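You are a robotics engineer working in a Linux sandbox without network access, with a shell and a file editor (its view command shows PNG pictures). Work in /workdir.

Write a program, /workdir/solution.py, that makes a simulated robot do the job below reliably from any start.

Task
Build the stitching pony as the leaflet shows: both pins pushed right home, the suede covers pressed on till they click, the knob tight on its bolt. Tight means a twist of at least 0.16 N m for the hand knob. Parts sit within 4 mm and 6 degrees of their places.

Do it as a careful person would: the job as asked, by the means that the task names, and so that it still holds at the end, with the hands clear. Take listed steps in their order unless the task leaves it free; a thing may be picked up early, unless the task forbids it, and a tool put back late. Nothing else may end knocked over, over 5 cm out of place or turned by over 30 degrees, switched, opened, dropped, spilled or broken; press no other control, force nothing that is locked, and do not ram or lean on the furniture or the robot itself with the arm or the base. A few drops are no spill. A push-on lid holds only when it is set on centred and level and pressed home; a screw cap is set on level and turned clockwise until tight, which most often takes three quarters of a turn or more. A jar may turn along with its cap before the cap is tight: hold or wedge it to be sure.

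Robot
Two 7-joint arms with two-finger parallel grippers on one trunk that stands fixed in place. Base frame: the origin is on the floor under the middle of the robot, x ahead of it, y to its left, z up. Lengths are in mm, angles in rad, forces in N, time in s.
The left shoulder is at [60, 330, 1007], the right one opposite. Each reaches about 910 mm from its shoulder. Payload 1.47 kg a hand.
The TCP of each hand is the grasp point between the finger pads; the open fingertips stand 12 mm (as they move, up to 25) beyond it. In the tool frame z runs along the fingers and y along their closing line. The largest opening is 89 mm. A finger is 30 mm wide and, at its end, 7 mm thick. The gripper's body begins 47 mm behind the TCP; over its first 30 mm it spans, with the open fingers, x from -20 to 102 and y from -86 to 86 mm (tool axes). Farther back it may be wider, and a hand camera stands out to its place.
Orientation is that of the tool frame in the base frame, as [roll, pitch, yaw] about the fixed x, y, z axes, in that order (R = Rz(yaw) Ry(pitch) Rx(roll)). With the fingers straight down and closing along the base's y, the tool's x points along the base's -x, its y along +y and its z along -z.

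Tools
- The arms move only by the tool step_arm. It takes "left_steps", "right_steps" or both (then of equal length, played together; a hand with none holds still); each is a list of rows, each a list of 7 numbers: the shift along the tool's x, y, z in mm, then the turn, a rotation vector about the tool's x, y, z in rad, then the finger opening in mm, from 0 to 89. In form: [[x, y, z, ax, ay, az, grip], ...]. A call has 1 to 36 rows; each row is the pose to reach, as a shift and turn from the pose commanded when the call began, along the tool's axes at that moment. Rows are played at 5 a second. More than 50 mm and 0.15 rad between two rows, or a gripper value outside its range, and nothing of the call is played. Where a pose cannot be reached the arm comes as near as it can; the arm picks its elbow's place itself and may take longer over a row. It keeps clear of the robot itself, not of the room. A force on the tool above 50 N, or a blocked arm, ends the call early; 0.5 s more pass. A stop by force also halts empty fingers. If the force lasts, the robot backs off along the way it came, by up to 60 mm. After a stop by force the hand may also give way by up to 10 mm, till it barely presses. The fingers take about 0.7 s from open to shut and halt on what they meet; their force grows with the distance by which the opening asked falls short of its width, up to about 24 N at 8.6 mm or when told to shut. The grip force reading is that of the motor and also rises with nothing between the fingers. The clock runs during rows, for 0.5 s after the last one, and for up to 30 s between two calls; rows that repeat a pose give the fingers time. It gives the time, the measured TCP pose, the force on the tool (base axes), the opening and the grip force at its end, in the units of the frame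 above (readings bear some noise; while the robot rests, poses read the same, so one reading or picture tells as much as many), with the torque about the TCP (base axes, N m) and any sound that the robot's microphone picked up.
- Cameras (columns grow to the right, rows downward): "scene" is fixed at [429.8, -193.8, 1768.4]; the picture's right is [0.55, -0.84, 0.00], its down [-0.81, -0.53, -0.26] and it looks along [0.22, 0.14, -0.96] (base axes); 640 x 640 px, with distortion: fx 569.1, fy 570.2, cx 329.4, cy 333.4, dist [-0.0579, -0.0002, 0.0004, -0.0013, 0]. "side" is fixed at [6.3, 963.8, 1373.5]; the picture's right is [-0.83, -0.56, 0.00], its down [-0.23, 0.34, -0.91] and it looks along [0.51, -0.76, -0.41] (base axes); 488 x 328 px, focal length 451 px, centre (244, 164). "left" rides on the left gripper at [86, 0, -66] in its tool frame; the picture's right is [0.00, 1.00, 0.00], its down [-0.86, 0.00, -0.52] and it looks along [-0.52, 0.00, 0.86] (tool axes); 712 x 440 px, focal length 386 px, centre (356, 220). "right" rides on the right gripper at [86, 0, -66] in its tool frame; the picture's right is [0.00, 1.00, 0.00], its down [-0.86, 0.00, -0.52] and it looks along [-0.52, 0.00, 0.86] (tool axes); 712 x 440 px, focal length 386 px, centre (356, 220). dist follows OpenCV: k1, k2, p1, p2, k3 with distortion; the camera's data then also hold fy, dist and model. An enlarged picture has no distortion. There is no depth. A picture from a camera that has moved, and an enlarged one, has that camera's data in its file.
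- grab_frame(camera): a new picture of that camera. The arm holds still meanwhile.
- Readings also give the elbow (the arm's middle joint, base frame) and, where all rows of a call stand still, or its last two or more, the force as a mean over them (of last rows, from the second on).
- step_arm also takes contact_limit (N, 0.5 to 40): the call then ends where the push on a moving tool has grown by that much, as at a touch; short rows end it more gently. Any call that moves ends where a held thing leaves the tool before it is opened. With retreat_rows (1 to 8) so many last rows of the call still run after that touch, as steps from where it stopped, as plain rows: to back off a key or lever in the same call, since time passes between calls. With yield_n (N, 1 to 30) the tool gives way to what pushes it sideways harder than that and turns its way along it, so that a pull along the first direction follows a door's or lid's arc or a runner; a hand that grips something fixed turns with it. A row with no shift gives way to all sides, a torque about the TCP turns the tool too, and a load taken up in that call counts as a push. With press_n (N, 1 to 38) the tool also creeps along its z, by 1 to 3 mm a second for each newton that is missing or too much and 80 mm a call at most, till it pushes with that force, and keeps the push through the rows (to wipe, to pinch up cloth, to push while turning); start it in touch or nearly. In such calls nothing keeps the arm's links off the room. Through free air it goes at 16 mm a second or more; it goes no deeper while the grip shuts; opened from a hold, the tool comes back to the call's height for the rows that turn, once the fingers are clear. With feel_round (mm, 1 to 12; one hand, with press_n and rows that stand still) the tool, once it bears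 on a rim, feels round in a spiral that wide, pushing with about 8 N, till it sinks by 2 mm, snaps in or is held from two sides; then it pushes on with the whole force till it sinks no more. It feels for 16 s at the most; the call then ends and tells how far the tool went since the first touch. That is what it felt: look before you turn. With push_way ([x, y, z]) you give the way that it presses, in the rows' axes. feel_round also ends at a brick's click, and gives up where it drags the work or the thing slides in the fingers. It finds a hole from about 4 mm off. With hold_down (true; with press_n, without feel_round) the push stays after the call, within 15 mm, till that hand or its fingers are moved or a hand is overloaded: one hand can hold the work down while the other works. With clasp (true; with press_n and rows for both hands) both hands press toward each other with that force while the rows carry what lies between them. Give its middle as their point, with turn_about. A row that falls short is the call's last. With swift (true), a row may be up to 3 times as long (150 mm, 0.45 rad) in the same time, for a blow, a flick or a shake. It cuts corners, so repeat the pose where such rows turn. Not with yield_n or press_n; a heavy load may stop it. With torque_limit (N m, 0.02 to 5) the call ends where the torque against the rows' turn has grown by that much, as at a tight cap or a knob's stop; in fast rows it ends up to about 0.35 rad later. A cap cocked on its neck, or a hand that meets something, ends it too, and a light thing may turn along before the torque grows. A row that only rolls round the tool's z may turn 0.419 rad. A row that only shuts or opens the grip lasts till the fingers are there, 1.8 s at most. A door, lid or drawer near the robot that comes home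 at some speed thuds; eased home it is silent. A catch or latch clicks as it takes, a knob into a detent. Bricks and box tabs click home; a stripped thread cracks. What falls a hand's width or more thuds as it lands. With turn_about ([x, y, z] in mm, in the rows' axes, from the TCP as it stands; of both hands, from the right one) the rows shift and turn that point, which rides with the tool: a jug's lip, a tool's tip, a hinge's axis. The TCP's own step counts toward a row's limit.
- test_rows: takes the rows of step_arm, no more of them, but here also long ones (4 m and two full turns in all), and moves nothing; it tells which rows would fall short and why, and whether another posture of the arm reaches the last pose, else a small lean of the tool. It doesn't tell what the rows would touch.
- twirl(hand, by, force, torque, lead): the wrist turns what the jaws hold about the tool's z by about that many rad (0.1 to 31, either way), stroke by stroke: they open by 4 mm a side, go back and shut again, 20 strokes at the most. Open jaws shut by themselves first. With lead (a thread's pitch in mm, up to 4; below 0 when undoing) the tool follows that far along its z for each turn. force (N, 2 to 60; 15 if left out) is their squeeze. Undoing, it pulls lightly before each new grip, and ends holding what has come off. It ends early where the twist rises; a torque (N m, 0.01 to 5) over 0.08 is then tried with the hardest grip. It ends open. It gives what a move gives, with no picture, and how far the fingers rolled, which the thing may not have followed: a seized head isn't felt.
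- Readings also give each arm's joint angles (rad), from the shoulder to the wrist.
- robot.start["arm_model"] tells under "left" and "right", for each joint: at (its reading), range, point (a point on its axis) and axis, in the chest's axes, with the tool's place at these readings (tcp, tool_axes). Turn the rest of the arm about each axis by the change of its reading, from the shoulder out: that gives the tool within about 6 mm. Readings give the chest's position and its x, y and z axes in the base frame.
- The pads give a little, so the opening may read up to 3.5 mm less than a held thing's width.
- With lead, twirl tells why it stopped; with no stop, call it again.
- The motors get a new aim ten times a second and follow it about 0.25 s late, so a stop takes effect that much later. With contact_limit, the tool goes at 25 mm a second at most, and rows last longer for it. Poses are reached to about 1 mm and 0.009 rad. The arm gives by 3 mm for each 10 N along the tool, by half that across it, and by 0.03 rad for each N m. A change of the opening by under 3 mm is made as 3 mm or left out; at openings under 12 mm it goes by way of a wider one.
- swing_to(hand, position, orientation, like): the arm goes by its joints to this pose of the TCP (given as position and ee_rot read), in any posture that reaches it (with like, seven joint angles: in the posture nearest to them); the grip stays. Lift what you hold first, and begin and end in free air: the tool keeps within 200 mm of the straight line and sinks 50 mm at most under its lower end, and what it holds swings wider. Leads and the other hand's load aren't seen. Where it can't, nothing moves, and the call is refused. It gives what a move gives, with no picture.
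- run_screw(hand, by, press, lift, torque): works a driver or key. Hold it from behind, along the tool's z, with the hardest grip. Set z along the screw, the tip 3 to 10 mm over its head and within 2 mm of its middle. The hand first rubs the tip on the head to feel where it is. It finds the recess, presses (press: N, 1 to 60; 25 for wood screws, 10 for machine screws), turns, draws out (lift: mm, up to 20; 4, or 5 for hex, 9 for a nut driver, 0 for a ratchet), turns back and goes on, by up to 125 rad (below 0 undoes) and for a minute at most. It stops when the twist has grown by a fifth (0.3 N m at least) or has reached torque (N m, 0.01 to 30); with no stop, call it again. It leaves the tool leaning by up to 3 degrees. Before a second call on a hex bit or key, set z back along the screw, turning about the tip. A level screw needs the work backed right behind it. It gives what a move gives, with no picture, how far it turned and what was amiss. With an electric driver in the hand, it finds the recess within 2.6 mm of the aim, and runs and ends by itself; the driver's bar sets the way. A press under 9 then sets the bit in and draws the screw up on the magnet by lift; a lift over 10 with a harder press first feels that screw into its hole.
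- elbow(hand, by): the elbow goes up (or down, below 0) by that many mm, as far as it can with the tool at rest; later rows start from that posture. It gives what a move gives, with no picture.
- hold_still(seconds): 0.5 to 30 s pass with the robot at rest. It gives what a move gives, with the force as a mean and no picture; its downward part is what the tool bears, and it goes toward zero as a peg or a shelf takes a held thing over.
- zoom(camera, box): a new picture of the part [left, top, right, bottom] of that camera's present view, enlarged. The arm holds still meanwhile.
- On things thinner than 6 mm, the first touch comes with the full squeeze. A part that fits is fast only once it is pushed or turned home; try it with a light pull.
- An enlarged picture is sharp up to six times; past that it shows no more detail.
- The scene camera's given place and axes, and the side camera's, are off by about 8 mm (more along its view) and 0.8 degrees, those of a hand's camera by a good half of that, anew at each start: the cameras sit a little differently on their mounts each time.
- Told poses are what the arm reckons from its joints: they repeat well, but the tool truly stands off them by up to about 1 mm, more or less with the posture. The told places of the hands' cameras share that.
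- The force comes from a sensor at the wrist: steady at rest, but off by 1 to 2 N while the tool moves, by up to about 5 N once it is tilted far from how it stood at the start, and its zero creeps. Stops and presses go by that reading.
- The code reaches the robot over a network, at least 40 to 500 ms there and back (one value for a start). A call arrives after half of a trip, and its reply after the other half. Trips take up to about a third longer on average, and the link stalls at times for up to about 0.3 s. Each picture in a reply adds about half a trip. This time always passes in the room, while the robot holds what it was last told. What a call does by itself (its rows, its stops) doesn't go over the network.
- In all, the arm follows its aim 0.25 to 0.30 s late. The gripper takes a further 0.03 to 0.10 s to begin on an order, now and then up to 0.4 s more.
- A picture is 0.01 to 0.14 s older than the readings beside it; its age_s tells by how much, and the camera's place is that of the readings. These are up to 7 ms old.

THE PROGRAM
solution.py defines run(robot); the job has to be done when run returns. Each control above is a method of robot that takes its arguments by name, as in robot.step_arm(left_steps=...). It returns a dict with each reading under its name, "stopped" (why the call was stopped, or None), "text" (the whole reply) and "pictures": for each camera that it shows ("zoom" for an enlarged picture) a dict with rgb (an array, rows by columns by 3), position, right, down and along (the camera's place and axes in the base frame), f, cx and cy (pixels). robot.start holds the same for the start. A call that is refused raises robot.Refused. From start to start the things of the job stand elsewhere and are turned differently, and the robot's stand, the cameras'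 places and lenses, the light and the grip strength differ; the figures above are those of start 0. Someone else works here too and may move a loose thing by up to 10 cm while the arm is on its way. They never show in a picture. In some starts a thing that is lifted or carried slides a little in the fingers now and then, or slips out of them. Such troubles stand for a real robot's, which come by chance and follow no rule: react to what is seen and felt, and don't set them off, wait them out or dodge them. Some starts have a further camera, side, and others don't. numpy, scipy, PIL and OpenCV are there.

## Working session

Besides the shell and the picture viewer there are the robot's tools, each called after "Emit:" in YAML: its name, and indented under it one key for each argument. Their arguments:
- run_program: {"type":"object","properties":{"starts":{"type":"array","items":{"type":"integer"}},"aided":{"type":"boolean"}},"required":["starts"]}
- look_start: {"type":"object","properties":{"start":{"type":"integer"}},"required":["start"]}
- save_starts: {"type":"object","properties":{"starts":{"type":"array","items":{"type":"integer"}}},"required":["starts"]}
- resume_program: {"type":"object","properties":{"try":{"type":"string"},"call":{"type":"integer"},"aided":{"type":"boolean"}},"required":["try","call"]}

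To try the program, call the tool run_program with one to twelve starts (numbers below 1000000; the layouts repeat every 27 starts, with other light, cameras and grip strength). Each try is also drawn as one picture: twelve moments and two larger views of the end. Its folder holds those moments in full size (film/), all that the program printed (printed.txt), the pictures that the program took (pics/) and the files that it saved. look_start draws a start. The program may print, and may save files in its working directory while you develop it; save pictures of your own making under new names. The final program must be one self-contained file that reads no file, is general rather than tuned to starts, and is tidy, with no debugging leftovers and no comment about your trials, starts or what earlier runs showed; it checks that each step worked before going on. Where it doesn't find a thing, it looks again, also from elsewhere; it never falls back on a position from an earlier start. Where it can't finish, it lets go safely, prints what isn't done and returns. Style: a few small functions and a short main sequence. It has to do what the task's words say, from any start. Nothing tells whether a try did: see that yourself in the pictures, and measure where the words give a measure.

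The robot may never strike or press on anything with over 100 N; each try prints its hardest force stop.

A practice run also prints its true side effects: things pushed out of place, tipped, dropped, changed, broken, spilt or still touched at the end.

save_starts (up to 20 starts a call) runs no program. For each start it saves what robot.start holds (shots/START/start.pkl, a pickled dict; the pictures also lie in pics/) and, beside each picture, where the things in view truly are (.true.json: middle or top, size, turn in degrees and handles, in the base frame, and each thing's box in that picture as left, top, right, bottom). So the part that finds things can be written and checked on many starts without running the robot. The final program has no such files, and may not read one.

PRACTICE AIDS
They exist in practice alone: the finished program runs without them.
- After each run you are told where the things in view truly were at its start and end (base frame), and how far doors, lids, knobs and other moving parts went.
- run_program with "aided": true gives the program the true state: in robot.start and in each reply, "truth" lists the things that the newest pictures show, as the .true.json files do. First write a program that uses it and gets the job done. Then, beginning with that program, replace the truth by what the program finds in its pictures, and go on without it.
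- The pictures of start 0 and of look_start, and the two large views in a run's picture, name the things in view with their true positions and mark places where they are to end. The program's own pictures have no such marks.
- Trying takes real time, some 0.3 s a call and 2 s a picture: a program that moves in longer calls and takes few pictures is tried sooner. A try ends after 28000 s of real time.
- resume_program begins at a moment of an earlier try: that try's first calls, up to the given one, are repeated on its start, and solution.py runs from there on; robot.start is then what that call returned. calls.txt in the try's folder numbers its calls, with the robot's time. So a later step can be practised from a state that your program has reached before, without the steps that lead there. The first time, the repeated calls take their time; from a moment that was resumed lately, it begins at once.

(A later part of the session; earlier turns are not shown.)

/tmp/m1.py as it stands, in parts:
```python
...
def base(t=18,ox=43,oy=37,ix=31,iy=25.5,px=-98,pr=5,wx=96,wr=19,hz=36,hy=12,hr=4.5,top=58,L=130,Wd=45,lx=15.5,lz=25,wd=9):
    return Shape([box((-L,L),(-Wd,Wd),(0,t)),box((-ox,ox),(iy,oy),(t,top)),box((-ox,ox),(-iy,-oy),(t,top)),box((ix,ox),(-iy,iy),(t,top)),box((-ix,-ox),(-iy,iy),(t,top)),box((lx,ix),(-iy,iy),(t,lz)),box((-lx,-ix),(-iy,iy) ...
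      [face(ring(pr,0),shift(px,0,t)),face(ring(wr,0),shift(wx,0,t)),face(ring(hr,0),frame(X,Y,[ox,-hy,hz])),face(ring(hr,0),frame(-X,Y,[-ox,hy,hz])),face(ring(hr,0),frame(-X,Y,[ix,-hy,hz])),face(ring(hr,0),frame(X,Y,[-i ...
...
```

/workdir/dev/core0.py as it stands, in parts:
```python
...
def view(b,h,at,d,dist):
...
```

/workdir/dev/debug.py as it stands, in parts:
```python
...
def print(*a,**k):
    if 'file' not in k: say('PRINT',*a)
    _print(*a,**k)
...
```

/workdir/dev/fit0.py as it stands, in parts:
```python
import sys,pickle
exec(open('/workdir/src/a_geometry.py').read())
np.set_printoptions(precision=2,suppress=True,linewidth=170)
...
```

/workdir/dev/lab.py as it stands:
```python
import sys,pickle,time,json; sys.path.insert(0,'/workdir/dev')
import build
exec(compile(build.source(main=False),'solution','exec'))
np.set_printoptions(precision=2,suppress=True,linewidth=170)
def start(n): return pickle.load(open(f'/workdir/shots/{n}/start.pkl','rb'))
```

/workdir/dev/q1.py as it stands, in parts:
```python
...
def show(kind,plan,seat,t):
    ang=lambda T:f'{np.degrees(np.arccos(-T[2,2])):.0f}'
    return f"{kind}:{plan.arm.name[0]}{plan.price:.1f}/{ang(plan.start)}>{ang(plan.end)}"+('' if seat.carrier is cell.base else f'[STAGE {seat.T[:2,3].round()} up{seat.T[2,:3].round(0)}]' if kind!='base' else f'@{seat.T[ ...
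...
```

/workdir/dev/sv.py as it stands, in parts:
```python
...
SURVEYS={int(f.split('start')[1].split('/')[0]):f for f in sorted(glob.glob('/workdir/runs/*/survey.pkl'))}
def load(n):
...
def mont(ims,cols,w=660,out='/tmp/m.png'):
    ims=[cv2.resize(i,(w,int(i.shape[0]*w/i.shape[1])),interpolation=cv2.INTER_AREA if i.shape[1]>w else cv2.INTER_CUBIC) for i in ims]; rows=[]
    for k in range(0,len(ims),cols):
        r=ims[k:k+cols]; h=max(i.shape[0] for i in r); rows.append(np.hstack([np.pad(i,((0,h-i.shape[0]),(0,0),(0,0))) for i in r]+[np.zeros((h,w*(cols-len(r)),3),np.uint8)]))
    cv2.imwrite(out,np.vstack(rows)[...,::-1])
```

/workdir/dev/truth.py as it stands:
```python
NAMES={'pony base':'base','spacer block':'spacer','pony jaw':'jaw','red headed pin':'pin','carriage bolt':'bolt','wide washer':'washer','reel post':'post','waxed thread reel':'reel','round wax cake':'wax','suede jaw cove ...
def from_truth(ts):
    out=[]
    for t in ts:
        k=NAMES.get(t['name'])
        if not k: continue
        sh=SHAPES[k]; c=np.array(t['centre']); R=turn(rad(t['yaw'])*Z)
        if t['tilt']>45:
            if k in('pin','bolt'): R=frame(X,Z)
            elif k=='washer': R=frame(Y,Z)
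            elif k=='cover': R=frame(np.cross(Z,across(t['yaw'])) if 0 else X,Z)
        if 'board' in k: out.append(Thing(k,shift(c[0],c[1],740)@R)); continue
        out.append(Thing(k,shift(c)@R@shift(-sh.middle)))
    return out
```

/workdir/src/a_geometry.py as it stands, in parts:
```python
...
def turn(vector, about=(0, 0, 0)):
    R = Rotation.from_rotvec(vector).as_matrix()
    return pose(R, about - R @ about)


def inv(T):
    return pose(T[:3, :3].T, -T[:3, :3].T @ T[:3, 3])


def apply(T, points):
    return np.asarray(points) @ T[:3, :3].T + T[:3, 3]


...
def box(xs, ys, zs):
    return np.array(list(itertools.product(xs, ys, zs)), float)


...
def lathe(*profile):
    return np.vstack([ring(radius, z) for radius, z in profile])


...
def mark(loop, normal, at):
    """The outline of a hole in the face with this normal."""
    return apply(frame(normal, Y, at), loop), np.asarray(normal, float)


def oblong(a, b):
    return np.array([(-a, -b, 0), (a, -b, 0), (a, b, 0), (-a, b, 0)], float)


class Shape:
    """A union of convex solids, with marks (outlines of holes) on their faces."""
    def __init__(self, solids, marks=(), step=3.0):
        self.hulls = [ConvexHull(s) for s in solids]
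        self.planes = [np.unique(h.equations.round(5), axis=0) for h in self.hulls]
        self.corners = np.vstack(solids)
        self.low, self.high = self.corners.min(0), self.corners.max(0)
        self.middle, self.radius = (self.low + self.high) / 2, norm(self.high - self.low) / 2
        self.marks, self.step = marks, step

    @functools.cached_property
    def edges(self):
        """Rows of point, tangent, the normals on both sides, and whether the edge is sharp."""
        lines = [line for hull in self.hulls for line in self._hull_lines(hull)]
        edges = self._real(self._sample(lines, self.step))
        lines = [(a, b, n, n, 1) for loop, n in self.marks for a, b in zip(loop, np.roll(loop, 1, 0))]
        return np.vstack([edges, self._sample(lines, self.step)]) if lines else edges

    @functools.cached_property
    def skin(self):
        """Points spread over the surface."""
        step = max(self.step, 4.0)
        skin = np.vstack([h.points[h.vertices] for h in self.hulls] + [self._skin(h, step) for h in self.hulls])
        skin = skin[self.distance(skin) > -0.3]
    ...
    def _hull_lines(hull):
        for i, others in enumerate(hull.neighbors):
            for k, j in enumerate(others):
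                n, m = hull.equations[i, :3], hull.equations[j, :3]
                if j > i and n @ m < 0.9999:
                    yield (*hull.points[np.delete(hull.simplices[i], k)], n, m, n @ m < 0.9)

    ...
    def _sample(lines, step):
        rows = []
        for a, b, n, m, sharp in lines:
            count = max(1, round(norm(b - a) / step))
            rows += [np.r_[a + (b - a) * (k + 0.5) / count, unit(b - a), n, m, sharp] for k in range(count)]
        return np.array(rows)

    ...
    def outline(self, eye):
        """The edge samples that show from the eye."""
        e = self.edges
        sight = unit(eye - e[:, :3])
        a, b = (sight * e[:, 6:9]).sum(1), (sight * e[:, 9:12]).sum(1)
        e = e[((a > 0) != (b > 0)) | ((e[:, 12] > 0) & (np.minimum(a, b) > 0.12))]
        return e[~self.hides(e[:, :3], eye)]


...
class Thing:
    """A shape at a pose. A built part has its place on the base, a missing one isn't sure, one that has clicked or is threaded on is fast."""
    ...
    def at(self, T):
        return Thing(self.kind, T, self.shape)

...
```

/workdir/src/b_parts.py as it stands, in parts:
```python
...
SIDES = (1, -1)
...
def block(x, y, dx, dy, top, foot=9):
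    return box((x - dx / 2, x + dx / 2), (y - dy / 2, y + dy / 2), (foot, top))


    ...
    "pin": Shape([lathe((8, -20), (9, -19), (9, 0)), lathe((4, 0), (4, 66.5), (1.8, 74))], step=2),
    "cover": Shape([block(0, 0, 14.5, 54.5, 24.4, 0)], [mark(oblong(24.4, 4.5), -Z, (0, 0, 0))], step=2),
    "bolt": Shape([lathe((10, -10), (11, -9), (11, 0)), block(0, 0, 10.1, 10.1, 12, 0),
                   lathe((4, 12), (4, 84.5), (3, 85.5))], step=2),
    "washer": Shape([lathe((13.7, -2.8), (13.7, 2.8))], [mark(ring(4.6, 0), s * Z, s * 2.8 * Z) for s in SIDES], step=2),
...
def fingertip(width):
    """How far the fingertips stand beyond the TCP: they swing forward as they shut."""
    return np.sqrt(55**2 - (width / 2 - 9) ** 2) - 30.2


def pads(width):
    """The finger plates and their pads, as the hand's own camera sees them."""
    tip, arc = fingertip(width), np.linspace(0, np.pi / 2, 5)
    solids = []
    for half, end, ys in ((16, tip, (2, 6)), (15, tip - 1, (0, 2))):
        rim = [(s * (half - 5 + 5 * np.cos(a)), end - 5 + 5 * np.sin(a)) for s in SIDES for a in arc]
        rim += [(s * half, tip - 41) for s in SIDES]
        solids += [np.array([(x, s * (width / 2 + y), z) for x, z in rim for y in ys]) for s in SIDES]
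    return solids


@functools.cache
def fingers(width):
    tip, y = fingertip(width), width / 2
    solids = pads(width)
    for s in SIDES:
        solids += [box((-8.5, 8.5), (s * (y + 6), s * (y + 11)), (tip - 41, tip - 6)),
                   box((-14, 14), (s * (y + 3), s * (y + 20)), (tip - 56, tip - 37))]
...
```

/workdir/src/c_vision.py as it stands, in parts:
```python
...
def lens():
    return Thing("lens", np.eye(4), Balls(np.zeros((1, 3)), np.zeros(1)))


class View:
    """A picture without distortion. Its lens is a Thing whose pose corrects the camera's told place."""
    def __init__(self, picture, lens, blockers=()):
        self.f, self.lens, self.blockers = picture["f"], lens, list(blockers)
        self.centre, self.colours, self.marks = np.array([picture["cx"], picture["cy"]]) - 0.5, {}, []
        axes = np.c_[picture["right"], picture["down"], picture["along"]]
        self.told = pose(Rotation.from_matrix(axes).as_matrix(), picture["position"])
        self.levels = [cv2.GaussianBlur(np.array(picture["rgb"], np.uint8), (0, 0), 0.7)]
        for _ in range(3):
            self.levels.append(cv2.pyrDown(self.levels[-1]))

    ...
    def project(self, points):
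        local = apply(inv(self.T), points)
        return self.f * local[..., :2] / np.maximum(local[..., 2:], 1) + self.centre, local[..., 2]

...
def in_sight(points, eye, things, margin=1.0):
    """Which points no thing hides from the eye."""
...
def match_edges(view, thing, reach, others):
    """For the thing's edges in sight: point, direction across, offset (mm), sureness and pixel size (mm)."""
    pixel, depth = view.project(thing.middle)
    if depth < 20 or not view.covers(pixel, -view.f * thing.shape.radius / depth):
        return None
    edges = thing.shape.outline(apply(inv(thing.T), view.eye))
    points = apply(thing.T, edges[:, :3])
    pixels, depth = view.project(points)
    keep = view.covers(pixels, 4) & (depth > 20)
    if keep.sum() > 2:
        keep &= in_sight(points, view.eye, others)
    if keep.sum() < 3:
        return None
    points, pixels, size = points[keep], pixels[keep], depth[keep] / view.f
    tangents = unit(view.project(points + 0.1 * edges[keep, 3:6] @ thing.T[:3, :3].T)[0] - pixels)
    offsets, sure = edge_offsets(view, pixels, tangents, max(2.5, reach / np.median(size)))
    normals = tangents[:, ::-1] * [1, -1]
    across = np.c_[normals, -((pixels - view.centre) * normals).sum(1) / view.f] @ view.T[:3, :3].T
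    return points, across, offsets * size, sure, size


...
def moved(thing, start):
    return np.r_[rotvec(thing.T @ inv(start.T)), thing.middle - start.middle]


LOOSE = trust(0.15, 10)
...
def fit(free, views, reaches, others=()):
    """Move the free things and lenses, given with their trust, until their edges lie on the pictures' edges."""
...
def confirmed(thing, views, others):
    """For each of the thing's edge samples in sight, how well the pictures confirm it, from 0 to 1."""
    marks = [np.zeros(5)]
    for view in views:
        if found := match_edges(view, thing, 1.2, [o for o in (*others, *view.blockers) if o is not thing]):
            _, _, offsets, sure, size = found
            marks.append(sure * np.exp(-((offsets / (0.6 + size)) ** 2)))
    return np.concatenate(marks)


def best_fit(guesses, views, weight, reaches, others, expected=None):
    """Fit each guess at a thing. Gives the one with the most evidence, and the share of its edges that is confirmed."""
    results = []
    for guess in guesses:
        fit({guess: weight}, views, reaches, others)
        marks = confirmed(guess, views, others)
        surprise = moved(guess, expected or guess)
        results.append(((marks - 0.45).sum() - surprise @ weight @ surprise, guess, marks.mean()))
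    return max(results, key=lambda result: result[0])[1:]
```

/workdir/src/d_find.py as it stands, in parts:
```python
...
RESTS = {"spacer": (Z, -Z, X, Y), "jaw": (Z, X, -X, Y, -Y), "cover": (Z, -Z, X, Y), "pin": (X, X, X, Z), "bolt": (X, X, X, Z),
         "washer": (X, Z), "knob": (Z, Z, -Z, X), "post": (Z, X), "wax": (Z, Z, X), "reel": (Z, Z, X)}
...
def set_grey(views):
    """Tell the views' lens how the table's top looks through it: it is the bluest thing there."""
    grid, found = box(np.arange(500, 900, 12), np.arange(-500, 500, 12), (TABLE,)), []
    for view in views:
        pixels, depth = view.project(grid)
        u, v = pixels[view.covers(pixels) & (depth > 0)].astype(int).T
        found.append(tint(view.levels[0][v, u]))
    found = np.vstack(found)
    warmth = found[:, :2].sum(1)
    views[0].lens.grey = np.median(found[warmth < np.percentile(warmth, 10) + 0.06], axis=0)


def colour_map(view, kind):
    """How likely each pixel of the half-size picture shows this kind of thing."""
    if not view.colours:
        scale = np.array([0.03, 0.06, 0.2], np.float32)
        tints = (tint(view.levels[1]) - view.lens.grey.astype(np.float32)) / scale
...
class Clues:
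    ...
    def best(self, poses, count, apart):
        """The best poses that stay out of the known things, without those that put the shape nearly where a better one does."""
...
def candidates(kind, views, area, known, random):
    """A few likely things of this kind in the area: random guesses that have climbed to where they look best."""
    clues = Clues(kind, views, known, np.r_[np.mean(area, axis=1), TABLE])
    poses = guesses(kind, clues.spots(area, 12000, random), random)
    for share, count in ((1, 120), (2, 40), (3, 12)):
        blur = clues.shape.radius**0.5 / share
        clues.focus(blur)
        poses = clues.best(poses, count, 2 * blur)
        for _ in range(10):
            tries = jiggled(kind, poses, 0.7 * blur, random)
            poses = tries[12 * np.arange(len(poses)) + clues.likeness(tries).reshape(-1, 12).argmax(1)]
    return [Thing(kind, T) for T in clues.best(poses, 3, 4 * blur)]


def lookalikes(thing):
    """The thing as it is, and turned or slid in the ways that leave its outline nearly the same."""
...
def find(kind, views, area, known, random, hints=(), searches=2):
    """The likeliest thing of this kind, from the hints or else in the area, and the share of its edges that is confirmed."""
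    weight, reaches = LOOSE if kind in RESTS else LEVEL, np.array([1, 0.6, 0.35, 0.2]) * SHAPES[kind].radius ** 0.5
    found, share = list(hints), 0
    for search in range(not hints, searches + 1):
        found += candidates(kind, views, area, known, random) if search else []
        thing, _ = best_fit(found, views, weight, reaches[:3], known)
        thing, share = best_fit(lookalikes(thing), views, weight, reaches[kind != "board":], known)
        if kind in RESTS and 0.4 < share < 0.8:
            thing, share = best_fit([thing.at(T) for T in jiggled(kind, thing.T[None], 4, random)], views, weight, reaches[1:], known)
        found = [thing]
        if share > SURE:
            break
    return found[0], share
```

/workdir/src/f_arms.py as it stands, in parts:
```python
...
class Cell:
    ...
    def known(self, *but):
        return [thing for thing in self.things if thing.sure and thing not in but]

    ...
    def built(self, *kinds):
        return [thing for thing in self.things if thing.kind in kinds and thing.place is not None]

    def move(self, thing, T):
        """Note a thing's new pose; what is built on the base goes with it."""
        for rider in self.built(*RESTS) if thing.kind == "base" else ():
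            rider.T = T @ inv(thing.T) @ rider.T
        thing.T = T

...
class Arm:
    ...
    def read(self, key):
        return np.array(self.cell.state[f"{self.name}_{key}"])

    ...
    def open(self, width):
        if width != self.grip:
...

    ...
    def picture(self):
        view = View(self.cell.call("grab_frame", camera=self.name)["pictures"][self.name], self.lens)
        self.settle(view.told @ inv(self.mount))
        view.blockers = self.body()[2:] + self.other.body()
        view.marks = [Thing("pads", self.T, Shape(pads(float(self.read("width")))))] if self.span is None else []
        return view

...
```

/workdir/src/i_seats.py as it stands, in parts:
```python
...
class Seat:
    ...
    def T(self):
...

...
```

View /tmp/m.png

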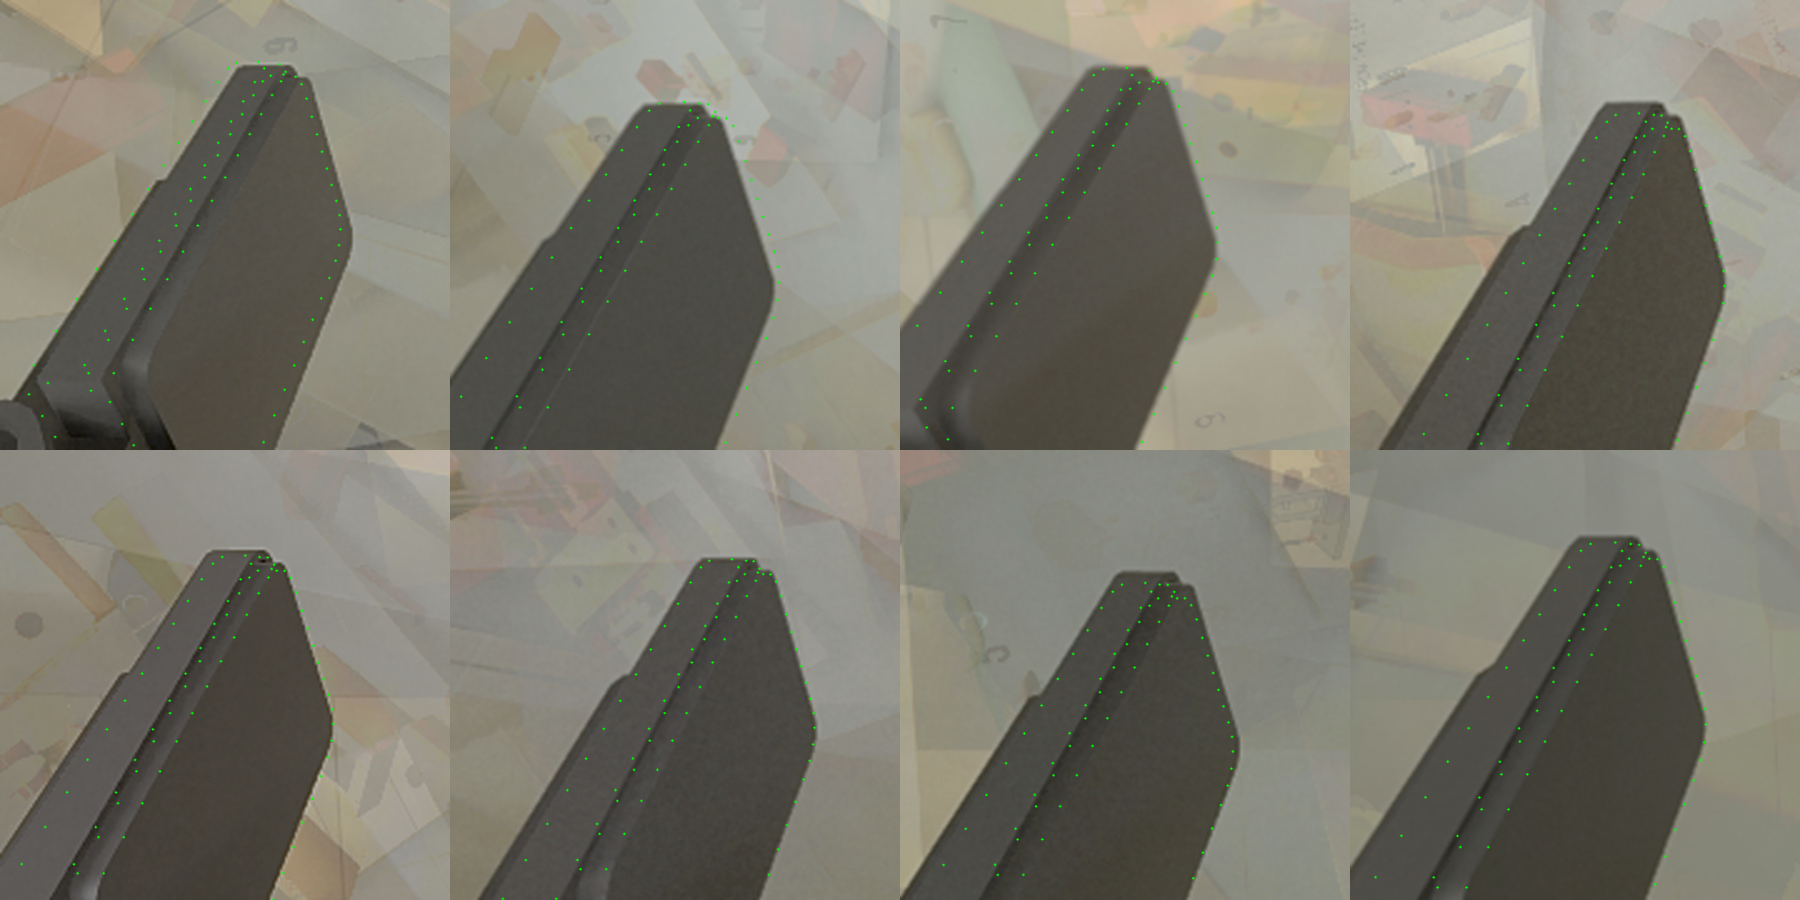

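```bash
cd /workdir
export OMP_NUM_THREADS=1 OPENBLAS_NUM_THREADS=1; python3 - <<'E'
exec(open('/workdir/dev/sv.py').read())
for n in (6,7):
    d=pickle.load(open(SURVEYS[n],'rb'))
    for t in d['truth']:
        if t['name'] in('suede jaw cover','carriage bolt','pony jaw'): print({k:v for k,v in t.items() if k!='box'})
E
cd runs/029_start6; ls pics | grep png | sed -n '5,400p' | tr '\n' ' ' | cut -c1-2600; grep -c "grab_frame\|zoom" calls.txt
```

```text
{'name': 'pony jaw', 'centre': [557.0, 240.0, 762.0], 'size': [30.0, 50.0, 190.0], 'yaw': -90.0, 'tilt': 91, 'foot_top_z': [742.0, 782.0]}
{'name': 'pony jaw', 'centre': [720.0, 113.0, 844.0], 'size': [30.0, 50.0, 190.0], 'yaw': -90.0, 'tilt': 0, 'foot_top_z': [749.0, 939.0]}
{'name': 'carriage bolt', 'centre': [540.0, 149.0, 765.0], 'size': [22.0, 22.0, 96.0], 'yaw': 117.0, 'tilt': 90, 'foot_top_z': [754.0, 776.0]}
{'name': 'suede jaw cover', 'centre': [716.0, 1.0, 747.0], 'size': [15.0, 55.0, 25.0], 'yaw': 83.0, 'tilt': 90, 'foot_top_z': [740.0, 755.0]}
{'name': 'suede jaw cover', 'centre': [569.0, 28.0, 756.0], 'size': [15.0, 55.0, 25.0], 'yaw': -30.0, 'tilt': 90, 'foot_top_z': [749.0, 764.0]}
{'name': 'pony jaw', 'centre': [435.0, 211.0, 755.0], 'size': [30.0, 50.0, 190.0], 'yaw': -23.0, 'tilt': 85, 'foot_top_z': [727.0, 783.0]}
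{'name': 'pony jaw', 'centre': [607.0, 301.0, 844.0], 'size': [30.0, 50.0, 190.0], 'yaw': -19.0, 'tilt': 0, 'foot_top_z': [749.0, 939.0]}
{'name': 'carriage bolt', 'centre': [474.0, 167.0, 755.0], 'size': [22.0, 22.0, 96.0], 'yaw': -155.0, 'tilt': 97, 'foot_top_z': [738.0, 773.0]}
{'name': 'suede jaw cover', 'centre': [699.0, 100.0, 753.0], 'size': [15.0, 55.0, 25.0], 'yaw': -90.0, 'tilt': 86, 'foot_top_z': [740.0, 766.0]}
{'name': 'suede jaw cover', 'centre': [515.0, 156.0, 762.0], 'size': [15.0, 55.0, 25.0], 'yaw': 175.0, 'tilt': 7, 'foot_top_z': [749.0, 776.0]}
005_zoom.png 006_zoom.png 007_zoom.png 008_zoom.png 011_left.png 013_left.png 016_left.png 018_left.png 021_left.png 023_left.png 027_right.png 030_right.png 032_right.png 035_right.png 037_right.png 040_right.png 043_right.png 045_right.png 050_right.png 056_right.png 058_right.png 062_right.png 065_right.png 068_right.png 070_right.png 073_right.png 075_right.png 079_right.png 085_right.png 087_right.png 091_right.png 093_right.png 096_right.png 099_right.png 100_zoom.png 104_left.png 107_left.png 112_right.png 117_right.png 120_right.png 124_right.png 128_right.png 129_zoom.png 132_left.png 135_left.png 138_left.png 144_left.png 146_left.png 147_zoom.png 152_left.png 155_left.png 156_zoom.png 158_left.png 161_left.png 164_left.png 169_left.png 174_right.png 178_left.png 179_zoom.png 184_left.png 186_left.png 187_zoom.png 190_left.png 196_left.png 197_zoom.png 200_right.png 202_right.png 206_right.png 211_right.png 215_left.png 220_right.png 221_zoom.png 225_right.png 227_right.png 231_right.png 233_right.png 236_right.png 241_right.png 242_zoom.png 246_left.png 248_left.png 251_left.png 256_left.png 259_left.png 260_zoom.png 264_left.png 265_zoom.png 269_left.png 270_zoom.png 274_left.png 275_zoom.png 279_left.png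 280_zoom.png 285_left.png 286_zoom.png 290_left.png 291_zoom.png 295_left.png 296_zoom.png 300_left.png 301_zoom.png 305_left.png 306_zoom.png 311_left.png 312_zoom.png 316_left.png 317_zoom.png 321_left.png 322_zoom.png 329_left.png 333_left.png 336_left.png 339_right.png 341_right.png 345_left.png 347_left.png 350_left.png 355_left.png 357_left.png 358_zoom.png 362_left.png 366_left.png 367_zoom.png 369_left.png 371_left.png 374_left.png 380_left.png 382_left.png 383_zoom.png 386_left.png 390_left.png 391_zoom.png 393_left.png 395_left.png 399_left.png 404_left.png 408_right.png 412_left.png 413_zoom.png 417_left.png 418_zoom.png 431_right.png 433_right.png 437_left.png 439_left.png 441_left.png 446_left.png 448_left.png 452_left.png 455_left.png 457_left.png 459_left.png 461_left.png 466_left.png 468_left.png 471_left.png 474_left.png 477_left.png 479_left.png 483_right.png 485_right.png 488_left.png 492_left.png 496_right.png 498_right.png 501_left.png 503_left.png 507_right.png 510_right.png 513_left.png 515_left.png 519_right.png 521_right.png 524_left.png 526_left.png 531_right.png 533_right.png 536_left.png 538_left.png 540_left.png 545_left.png 547_left.png 551_left.png 554_left.png 556_left.png 558_left.png 562_right.png 571_right.png 574_right.png 577_left.png 579_left.png 581_left.png 586_left.png 588_left.png 591_left.png 594_le
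217
```

```bash
cd /workdir; export OMP_NUM_THREADS=1 OPENBLAS_NUM_THREADS=1; cat > dev/pics.py <<'E'
exec(open('/workdir/dev/sv.py').read())
def picture(run,name):
    j=json.load(open(f'/workdir/runs/{run}/pics/{name}.json')); j['rgb']=cv2.imread(f'/workdir/runs/{run}/pics/{name}.png')[...,::-1]; return j
def crop(v,things,centre,radius,size=450,gamma=0.7,hide=()):
    c,z=v.project(centre); h=radius*v.f/z; s=size/(2*h); M=np.array([[s,0,size/2-s*c[0]],[0,s,size/2-s*c[1]]])
    im=cv2.warpAffine(np.clip(255*(v.rgb/255.)**gamma,0,255).astype(np.uint8),M,(size,size),flags=cv2.INTER_CUBIC)
    for t,col in zip(things,((0,255,0),(255,0,255),(0,200,255),(255,255,0))*5):
        P=apply(t.T,t.shape.outline(apply(inv(t.T),v.eye))[:,:3])
        if not len(P): continue
        P=P[in_sight(P,v.eye,[o for o in (*things,*hide,*v.blockers) if o is not t])]; uv,z=v.project(P)
        for u in uv[z>20]@M[:,:2].T+M[:,2]:
            if abs(u).max()<5000: cv2.circle(im,(int(u[0]*16),int(u[1]*16)),22,col,-1,cv2.LINE_AA,4)
    return im
E
cat > /tmp/w/b1.py <<'E'
exec(open('/workdir/dev/pics.py').read())
R='029_start6'; print(picture(R,'393_left').keys())
d=pickle.load(open(f'runs/{R}/ck349.pkl','rb')); L=lens(); L.T=d['arms'][0][0]
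def V(n):
    p=picture(R,n); v=View(p,L); v.rgb=p['rgb']; return v
bolt=[Thing(k,T) for k,T,*_ in d['things'] if k=='bolt'][0]
vs=[V(n) for n in('393_left','395_left','399_left')]
bolt,s=best_fit([bolt.at(bolt.T@turn(a*Z)) for a in np.arange(0,1.6,.2)],vs,LOOSE,(4,2,1.2,1.2),[]); print(s,bolt.middle)
ims=[crop(v,[bolt],bolt.T[:3,3],24) for v in vs]+[crop(vs[2],[bolt],apply(bolt.T,[0,0,78]),24)]
b2=Thing('bolt',bolt.T)
for n,c in(('404_left',None),('413_zoom',None)):
    p=picture(R,n); im=p['rgb']; im=im[230:440,250:460] if 'left' in n else im[70:230,60:220]
    ims.append(cv2.resize(np.clip(255*(im/255.)**.7,0,255).astype(np.uint8),(450,450),interpolation=cv2.INTER_CUBIC))
c=[Thing(k,T) for k,T,*_ in pickle.load(open(f'runs/{R}/ck208.pkl','rb'))['things'] if k=='cover'][0]
vs=[V(n) for n in('246_left','248_left')]
c,s=best_fit([c],vs,LOOSE,(4,2,1.2,1.2),[]); print(s)
ims+=[crop(v,[c],c.middle,34) for v in vs]
mont(ims,4,450)
E
python3 /tmp/w/b1.py
```

```text
dict_keys(['position', 'right', 'down', 'along', 'f', 'cx', 'cy', 'age_s', 'rgb'])
0.8391502664090393 [540.45 147.91 765.  ]
0.8861596590973189
```

View /tmp/m.png

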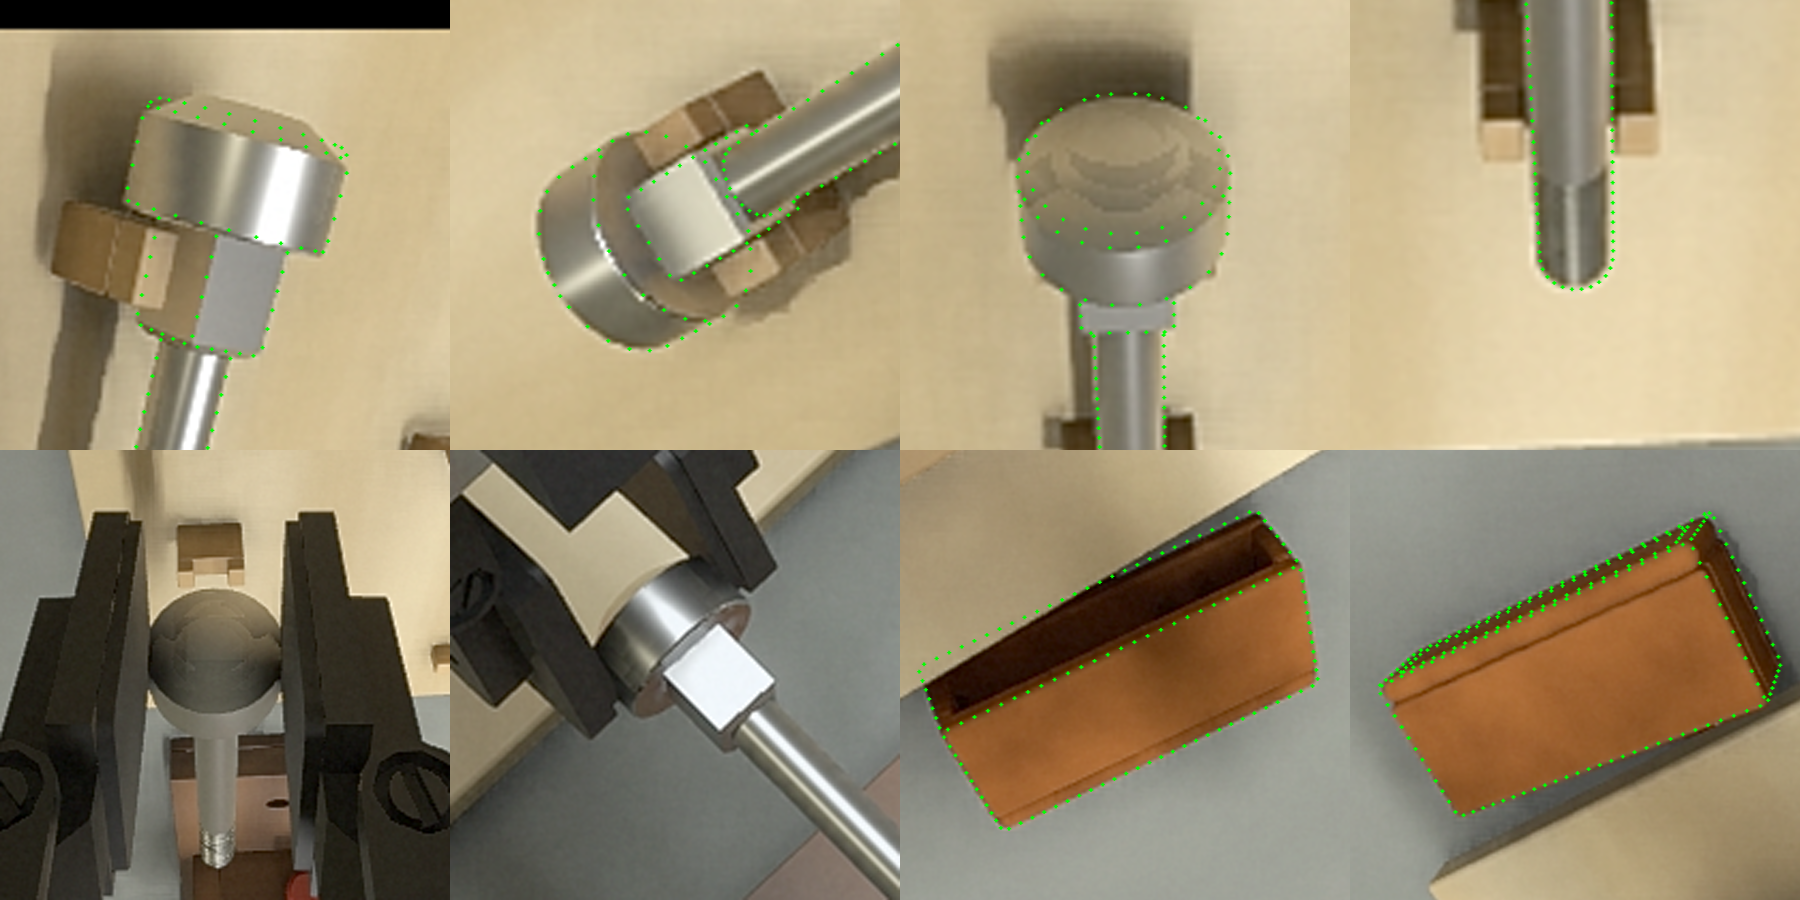

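```bash
cd /workdir; grep -rhi "swing" runs/*/printed.txt | cut -c1-330 | sort | uniq -c | sort -rn | head -20; grep -c swing_to runs/*/calls.txt | grep -v ":0"; grep -rhi "refus" runs/*/printed.txt runs/*/calls.txt | cut -c1-300 | sort | uniq -c | sort -rn | head
```

```text
      2     self.swing(joints)
      1 swing right [0.2 0.2 0.2] dq 0.05 None 12.0
      1 swing right [0.  0.4 0. ] dq 0.03 None 1.6
      1 swing right [0.  0.  0.3] dq 0.72 None 17.0
      1 swing right [-1.   0.5  0. ] dq 0.02 None 2.8
      1 swing right [-0.9 -0.1  0.1] dq 0.04 None 14.9
      1 swing right [-0.6 -0.1  0.1] dq 0.03 None 30.8
      1 swing right [-0.4  0.6  0.1] dq 0.02 None 19.4
      1 swing right [-0.3  0.1  0.5] dq 0.0 None 22.8
      1 swing right [-0.2 -0.2  0.1] dq 0.02 None 12.5
      1 swing right [-0.1 -0.4 -0.1] dq 0.01 None 7.0
      1 swing right [ 0.5 -0.7  1.7] dq 0.03 None 7.0
      1 swing left [0.4 0.  0. ] dq 0.07 None 40.5
      1 swing left [0.2 0.2 0.1] dq 0.01 None 3.3
      1 swing left [-0.6  0.2  0.3] dq 0.07 None 31.9
      1 swing left [-0.4 -0.3 -0.3] dq 0.18 None 34.3
      1 swing left [-0.2 -0.6 -0.4] dq 0.0 None 37.1
      1 swing left [-0.1  0.  -0.1] dq 0.04 None 24.5
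      1 swing left [-0.   0.   0.1] dq 0.04 None 28.3
      1   File "solution.py", line 713, in swing
runs/005_start17/calls.txt:13
runs/006_start17/calls.txt:5
runs/007_start17/calls.txt:4
runs/008_start17/calls.txt:33
runs/009_start17/calls.txt:46
runs/010_start17/calls.txt:63
runs/011_start17/calls.txt:70
runs/012_start17/calls.txt:71
runs/013_start17/calls.txt:34
runs/014_start17/calls.txt:34
runs/015_start17/calls.txt:34
runs/016_start17/calls.txt:34
runs/017_start17/calls.txt:34
runs/018_start17/calls.txt:34
runs/019_start17/calls.txt:34
runs/020_start17/calls.txt:34
runs/021_start17/calls.txt:34
runs/022_start17/calls.txt:34
runs/023_start17/calls.txt:34
      1 ['Refused', 'start']
      1 Refused: it found no way there; nothing moved
      1 REFUSED [ 731.6   40.7 1007.1] [ 502.7   98.4 1014. ] [0.2 0.5 0.2 1.6 1.1 0.4 0.8] [ 0.3  0.1  0.6  2.1  1.9 -0.7  0.2]
```

```bash
cd /workdir; df -h . | tail -1; du -sh runs; mkdir -p dev/old; cp -r src dev/old/src_0800; python3 - <<'E'
import re
def sub(f,a,b,n=1):
    s=open('src/'+f).read(); assert s.count(a)>=1,(f,a); open('src/'+f,'w').write(s.replace(a,b) if n==0 else s.replace(a,b,n))
# geometry
sub('a_geometry.py','"""Rows of point, tangent, the normals on both sides, and whether the edge is sharp."""','"""Rows of point, tangent, the normals on both sides, and how squarely both must face the eye for the edge to show."""')
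sub('a_geometry.py','lines = [(a, b, n, n, 1) for','lines = [(a, b, n, n, 0.3) for')
sub('a_geometry.py','n, m, n @ m < 0.9)','n, m, 0.12 if n @ m < 0.9 else 1)')
sub('a_geometry.py','for a, b, n, m, sharp in lines:','for a, b, n, m, facing in lines:')
sub('a_geometry.py','n, m, sharp] for k','n, m, facing] for k')
sub('a_geometry.py','((e[:, 12] > 0) & (np.minimum(a, b) > 0.12))','(np.minimum(a, b) > e[:, 12])')
# parts
sub('b_parts.py','''"cover": Shape([block(0, 0, 14.5, 54.5, 24.4, 0)], [mark(oblong(24.4, 4.5), -Z, (0, 0, 0))], step=2),''',
'''"cover": Shape([block(0, 0, 14.5, 54.5, 24.4, 0)],
                   [mark(oblong(24.4, 4.5), -Z, 0 * Z)] + [mark([26 * X, -26 * X], s * X, (s * 7.25, 0, 21.3)) for s in SIDES], step=2),''')
sub('b_parts.py','''"bolt": Shape([lathe((10, -10), (11, -9), (11, 0)), block(0, 0, 10.1, 10.1, 12, 0),
''','''"bolt": Shape([lathe((6, -10.8), (11, -8), (11, 0)), np.r_[block(0, 0, 10.1, 10.1, 10.8, 0), block(0, 0, 8, 8, 12, 12)],
''')
sub('b_parts.py','''def pads(width):
    """The finger plates and their pads, as the hand's own camera sees them."""
    tip, arc = fingertip(width), np.linspace(0, np.pi / 2, 5)
    solids = []
    for half, end, ys in ((16, tip, (2, 6)), (15, tip - 1, (0, 2))):
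        rim = [(s * (half - 5 + 5 * np.cos(a)), end - 5 + 5 * np.sin(a)) for s in SIDES for a in arc]
        rim += [(s * half, tip - 41) for s in SIDES]
        solids += [np.array([(x, s * (width / 2 + y), z) for x, z in rim for y in ys]) for s in SIDES]
    return solids


@functools.cache
def fingers(width):
    tip, y = fingertip(width), width / 2
    solids = pads(width)
    for s in SIDES:
        solids += [box(''','''@functools.cache
def fingers(width):
    tip, y, solids = fingertip(width), width / 2, []
    for s in SIDES:
        solids += [np.vstack([box((-x, x), (s * y, s * (y + 6)), (tip - z,)) for x, z in ((11.5, 0), (14.5, 1.5), (16, 5), (16, 41))]),
                   box(''')
# vision
sub('c_vision.py','self.centre, self.colours, self.marks = np.array([picture["cx"], picture["cy"]]) - 0.5, {}, []','self.centre, self.colours = np.array([picture["cx"], picture["cy"]]) - 0.5, {}')
sub('c_vision.py','''        for view in views:
            own = [(t, []) for t in view.marks if view.lens in free]
            for thing, rest in own + [(t, [o for o in (*others, *bodies, *view.blockers) if o is not t]) for t in bodies]:
                if found := match_edges(view, thing, reach, rest):
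                    points, across, offsets, sure, size = found
                    row = np.zeros((len(points), len(prior)))
                    if thing in free:
                        row[:, slots[thing]] = np.c_[np.cross(points - thing.middle, across), across]
                    if view.lens in free:
                        R = view.told[:3, :3]
                        row[:, slots[view.lens]] = -np.c_[np.cross(points - view.eye, across) @ R, across @ R]
                    rows.append(np.c_[row, offsets, 0.1 * sure / (0.2**2 + size**2)])
''','''        for view, thing in itertools.product(views, bodies):
            if found := match_edges(view, thing, reach, [*others, *bodies]):
                points, across, offsets, sure, size = found
                row, R = np.zeros((len(points), len(prior))), view.told[:3, :3]
                row[:, slots[thing]] = np.c_[np.cross(points - thing.middle, across), across]
                if view.lens in free:
                    row[:, slots[view.lens]] = -np.c_[np.cross(points - view.eye, across) @ R, across @ R]
                rows.append(np.c_[row, offsets, 0.1 * sure / (0.2**2 + size**2)])
''')
sub('c_vision.py','keep &= in_sight(points, view.eye, others)','keep &= in_sight(points, view.eye, [other for other in (*others, *view.blockers) if other is not thing])')
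sub('c_vision.py','match_edges(view, thing, 1.2, [o for o in (*others, *view.blockers) if o is not thing]):','match_edges(view, thing, 1.2, others):')
sub('c_vision.py','''def best_fit(guesses, views, weight, reaches, others, expected=None):
    """Fit each guess at a thing. Gives the one with the most evidence, and the share of its edges that is confirmed."""
    results = []
    for guess in guesses:
        fit({guess: weight}, views, reaches, others)
        marks = confirmed(guess, views, others)
        surprise = moved(guess, expected or guess)
        results.append(((marks - 0.45).sum() - surprise @ weight @ surprise, guess, marks.mean()))
    return max(results, key=lambda result: result[0])[1:]
''','''Match = collections.namedtuple("Match", "thing share evidence")


def best_fit(guesses, views, weight, reaches, others, expected=None):
    """Fit each guess at a thing. Gives the one with the most evidence, and the share of its edges that is confirmed."""
    matches = []
    for guess in guesses:
        fit({guess: weight}, views, reaches, others)
        marks, surprise = confirmed(guess, views, others), moved(guess, expected or guess)
        matches.append(Match(guess, marks.mean(), (marks - 0.45).sum() - surprise @ weight @ surprise))
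    return max(matches, key=lambda match: match.evidence)
''')
# find
sub('d_find.py','"""A few likely things of this kind in the area:','"""A few likely poses for a thing of this kind in the area:')
sub('d_find.py','return [Thing(kind, T) for T in clues.best(poses, 3, 4 * blur)]','return clues.best(poses, 3, 4 * blur)')
sub('d_find.py','''    found, share = list(hints), 0
''','''    found, share, shape = list(hints), 0, hints[0].shape if hints else None
''')
sub('d_find.py','''found += candidates(kind, views, area, known, random) if search else []
        thing, _ = best_fit(found, views, weight, reaches[:3], known)
        thing, share = best_fit(lookalikes(thing), views, weight, reaches[kind != "board":], known)
        if kind in RESTS and 0.4 < share < 0.8:
            thing, share = best_fit(''','''found += [Thing(kind, T, shape) for T in candidates(kind, views, area, known, random)] if search else []
        thing = best_fit(found, views, weight, reaches[:3], known).thing
        thing, share, _ = best_fit(lookalikes(thing), views, weight, reaches[kind != "board":], known)
        if kind in RESTS and 0.4 < share < 0.8:
            thing, share, _ = best_fit(''')
# arms
sub('f_arms.py','''        view.marks = [Thing("pads", self.T, Shape(pads(float(self.read("width")))))] if self.span is None else []
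''','')
sub('f_arms.py','''    def move(self, thing, T):
        """Note a thing's new pose; what is built on the base goes with it."""
        for rider in self.built(*RESTS) if thing.kind == "base" else ():
''','''    def riders(self, thing):
        return self.built(*RESTS) if thing.kind == "base" else []

    def looks_of(self, thing):
        """A copy of the thing to look for, in one piece with what is built on it, and the other things that may hide it."""
        riders = self.riders(thing)
        return Thing(thing.kind, thing.T, self.pony if riders else None), self.known(thing, *riders)

    def add(self, part, place):
        """Note that a part is built."""
        part.place = place
        parts = [(inv(self.base.T) @ thing.T, thing.shape) for thing in self.built("base", *RESTS)]
        self.pony = Shape([apply(T, hull.points) for T, shape in parts for hull in shape.hulls],
                          [(apply(T, loop), T[:3, :3] @ normal) for T, shape in parts for loop, normal in shape.marks])

    def move(self, thing, T):
        """Note a thing's new pose; what is built on it goes with it."""
        for rider in self.riders(thing):
''')
E
cat src/h_look.py | sed -n 88,125p
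```

```text
/dev/vda        252G  2.6G   79G   4% /
974M	runs
    cell.base, found = find("base", views, WORKTOP, [], cell.random, [cell.base])[0], []
    for kind in ("parts board", "jaw board"):
        hints = [Thing(kind, b.T @ S) for b in plain for S in spins(4) if all(norm(b.middle - t.middle) > 100 for t in found)]
        found.append(find(kind, views[::2], WORKTOP, found, cell.random, hints)[0])
    fit({**dict.fromkeys((*found, cell.base), LEVEL), **lenses}, views, (3, 2, 1.2, 1.2))
    leaflet = find("leaflet", views, WORKTOP + [[200], [0]], found, cell.random, [leaflet], 1)[0]
    cell.things = [cell.base, *found, leaflet, *cell.loose("wall")]


def survey(cell):
    calibrate(cell, views := rough_layout(cell) + table_views(cell))
    corners = np.vstack([apply(thing.T, thing.shape.corners) for thing in (cell.base, *boards(cell))])
    area = np.c_[corners.min(0) - 40, corners.max(0) + (140, 40, 0)][:2]
    for kind in PARTS:
        thing, share = find(kind, views[1:], area, cell.known(), cell.random)
        thing.sure = share > SURE
        cell.things.append(thing)
    return True


def locate(cell, thing):
    """Make sure where a thing is: from close by, else from higher up round its last place, else over the whole table."""
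    for scope in range(not thing.sure, 4):
        others = cell.known(thing, *cell.built(*RESTS) * (thing is cell.base))
        if scope:
            thing.sure = False
            views, area = (high_views(cell, thing), around(thing.middle, 220)) if scope == 1 else (table_views(cell), WORKTOP)
            found, share = find(thing.kind, views, area, others, cell.random, searches=3)
            if share < 0.5:
                continue
            cell.move(thing, found.T)
            thing.sure = True
        found, share = find(thing.kind, close_views(cell, thing), around(thing.middle, 60), others, cell.random, [thing.at(thing.T)], 1)
        if share > SURE:
            return cell.move(thing, found.T)
    raise Trouble(f"the {thing.kind} is nowhere to be seen")
```

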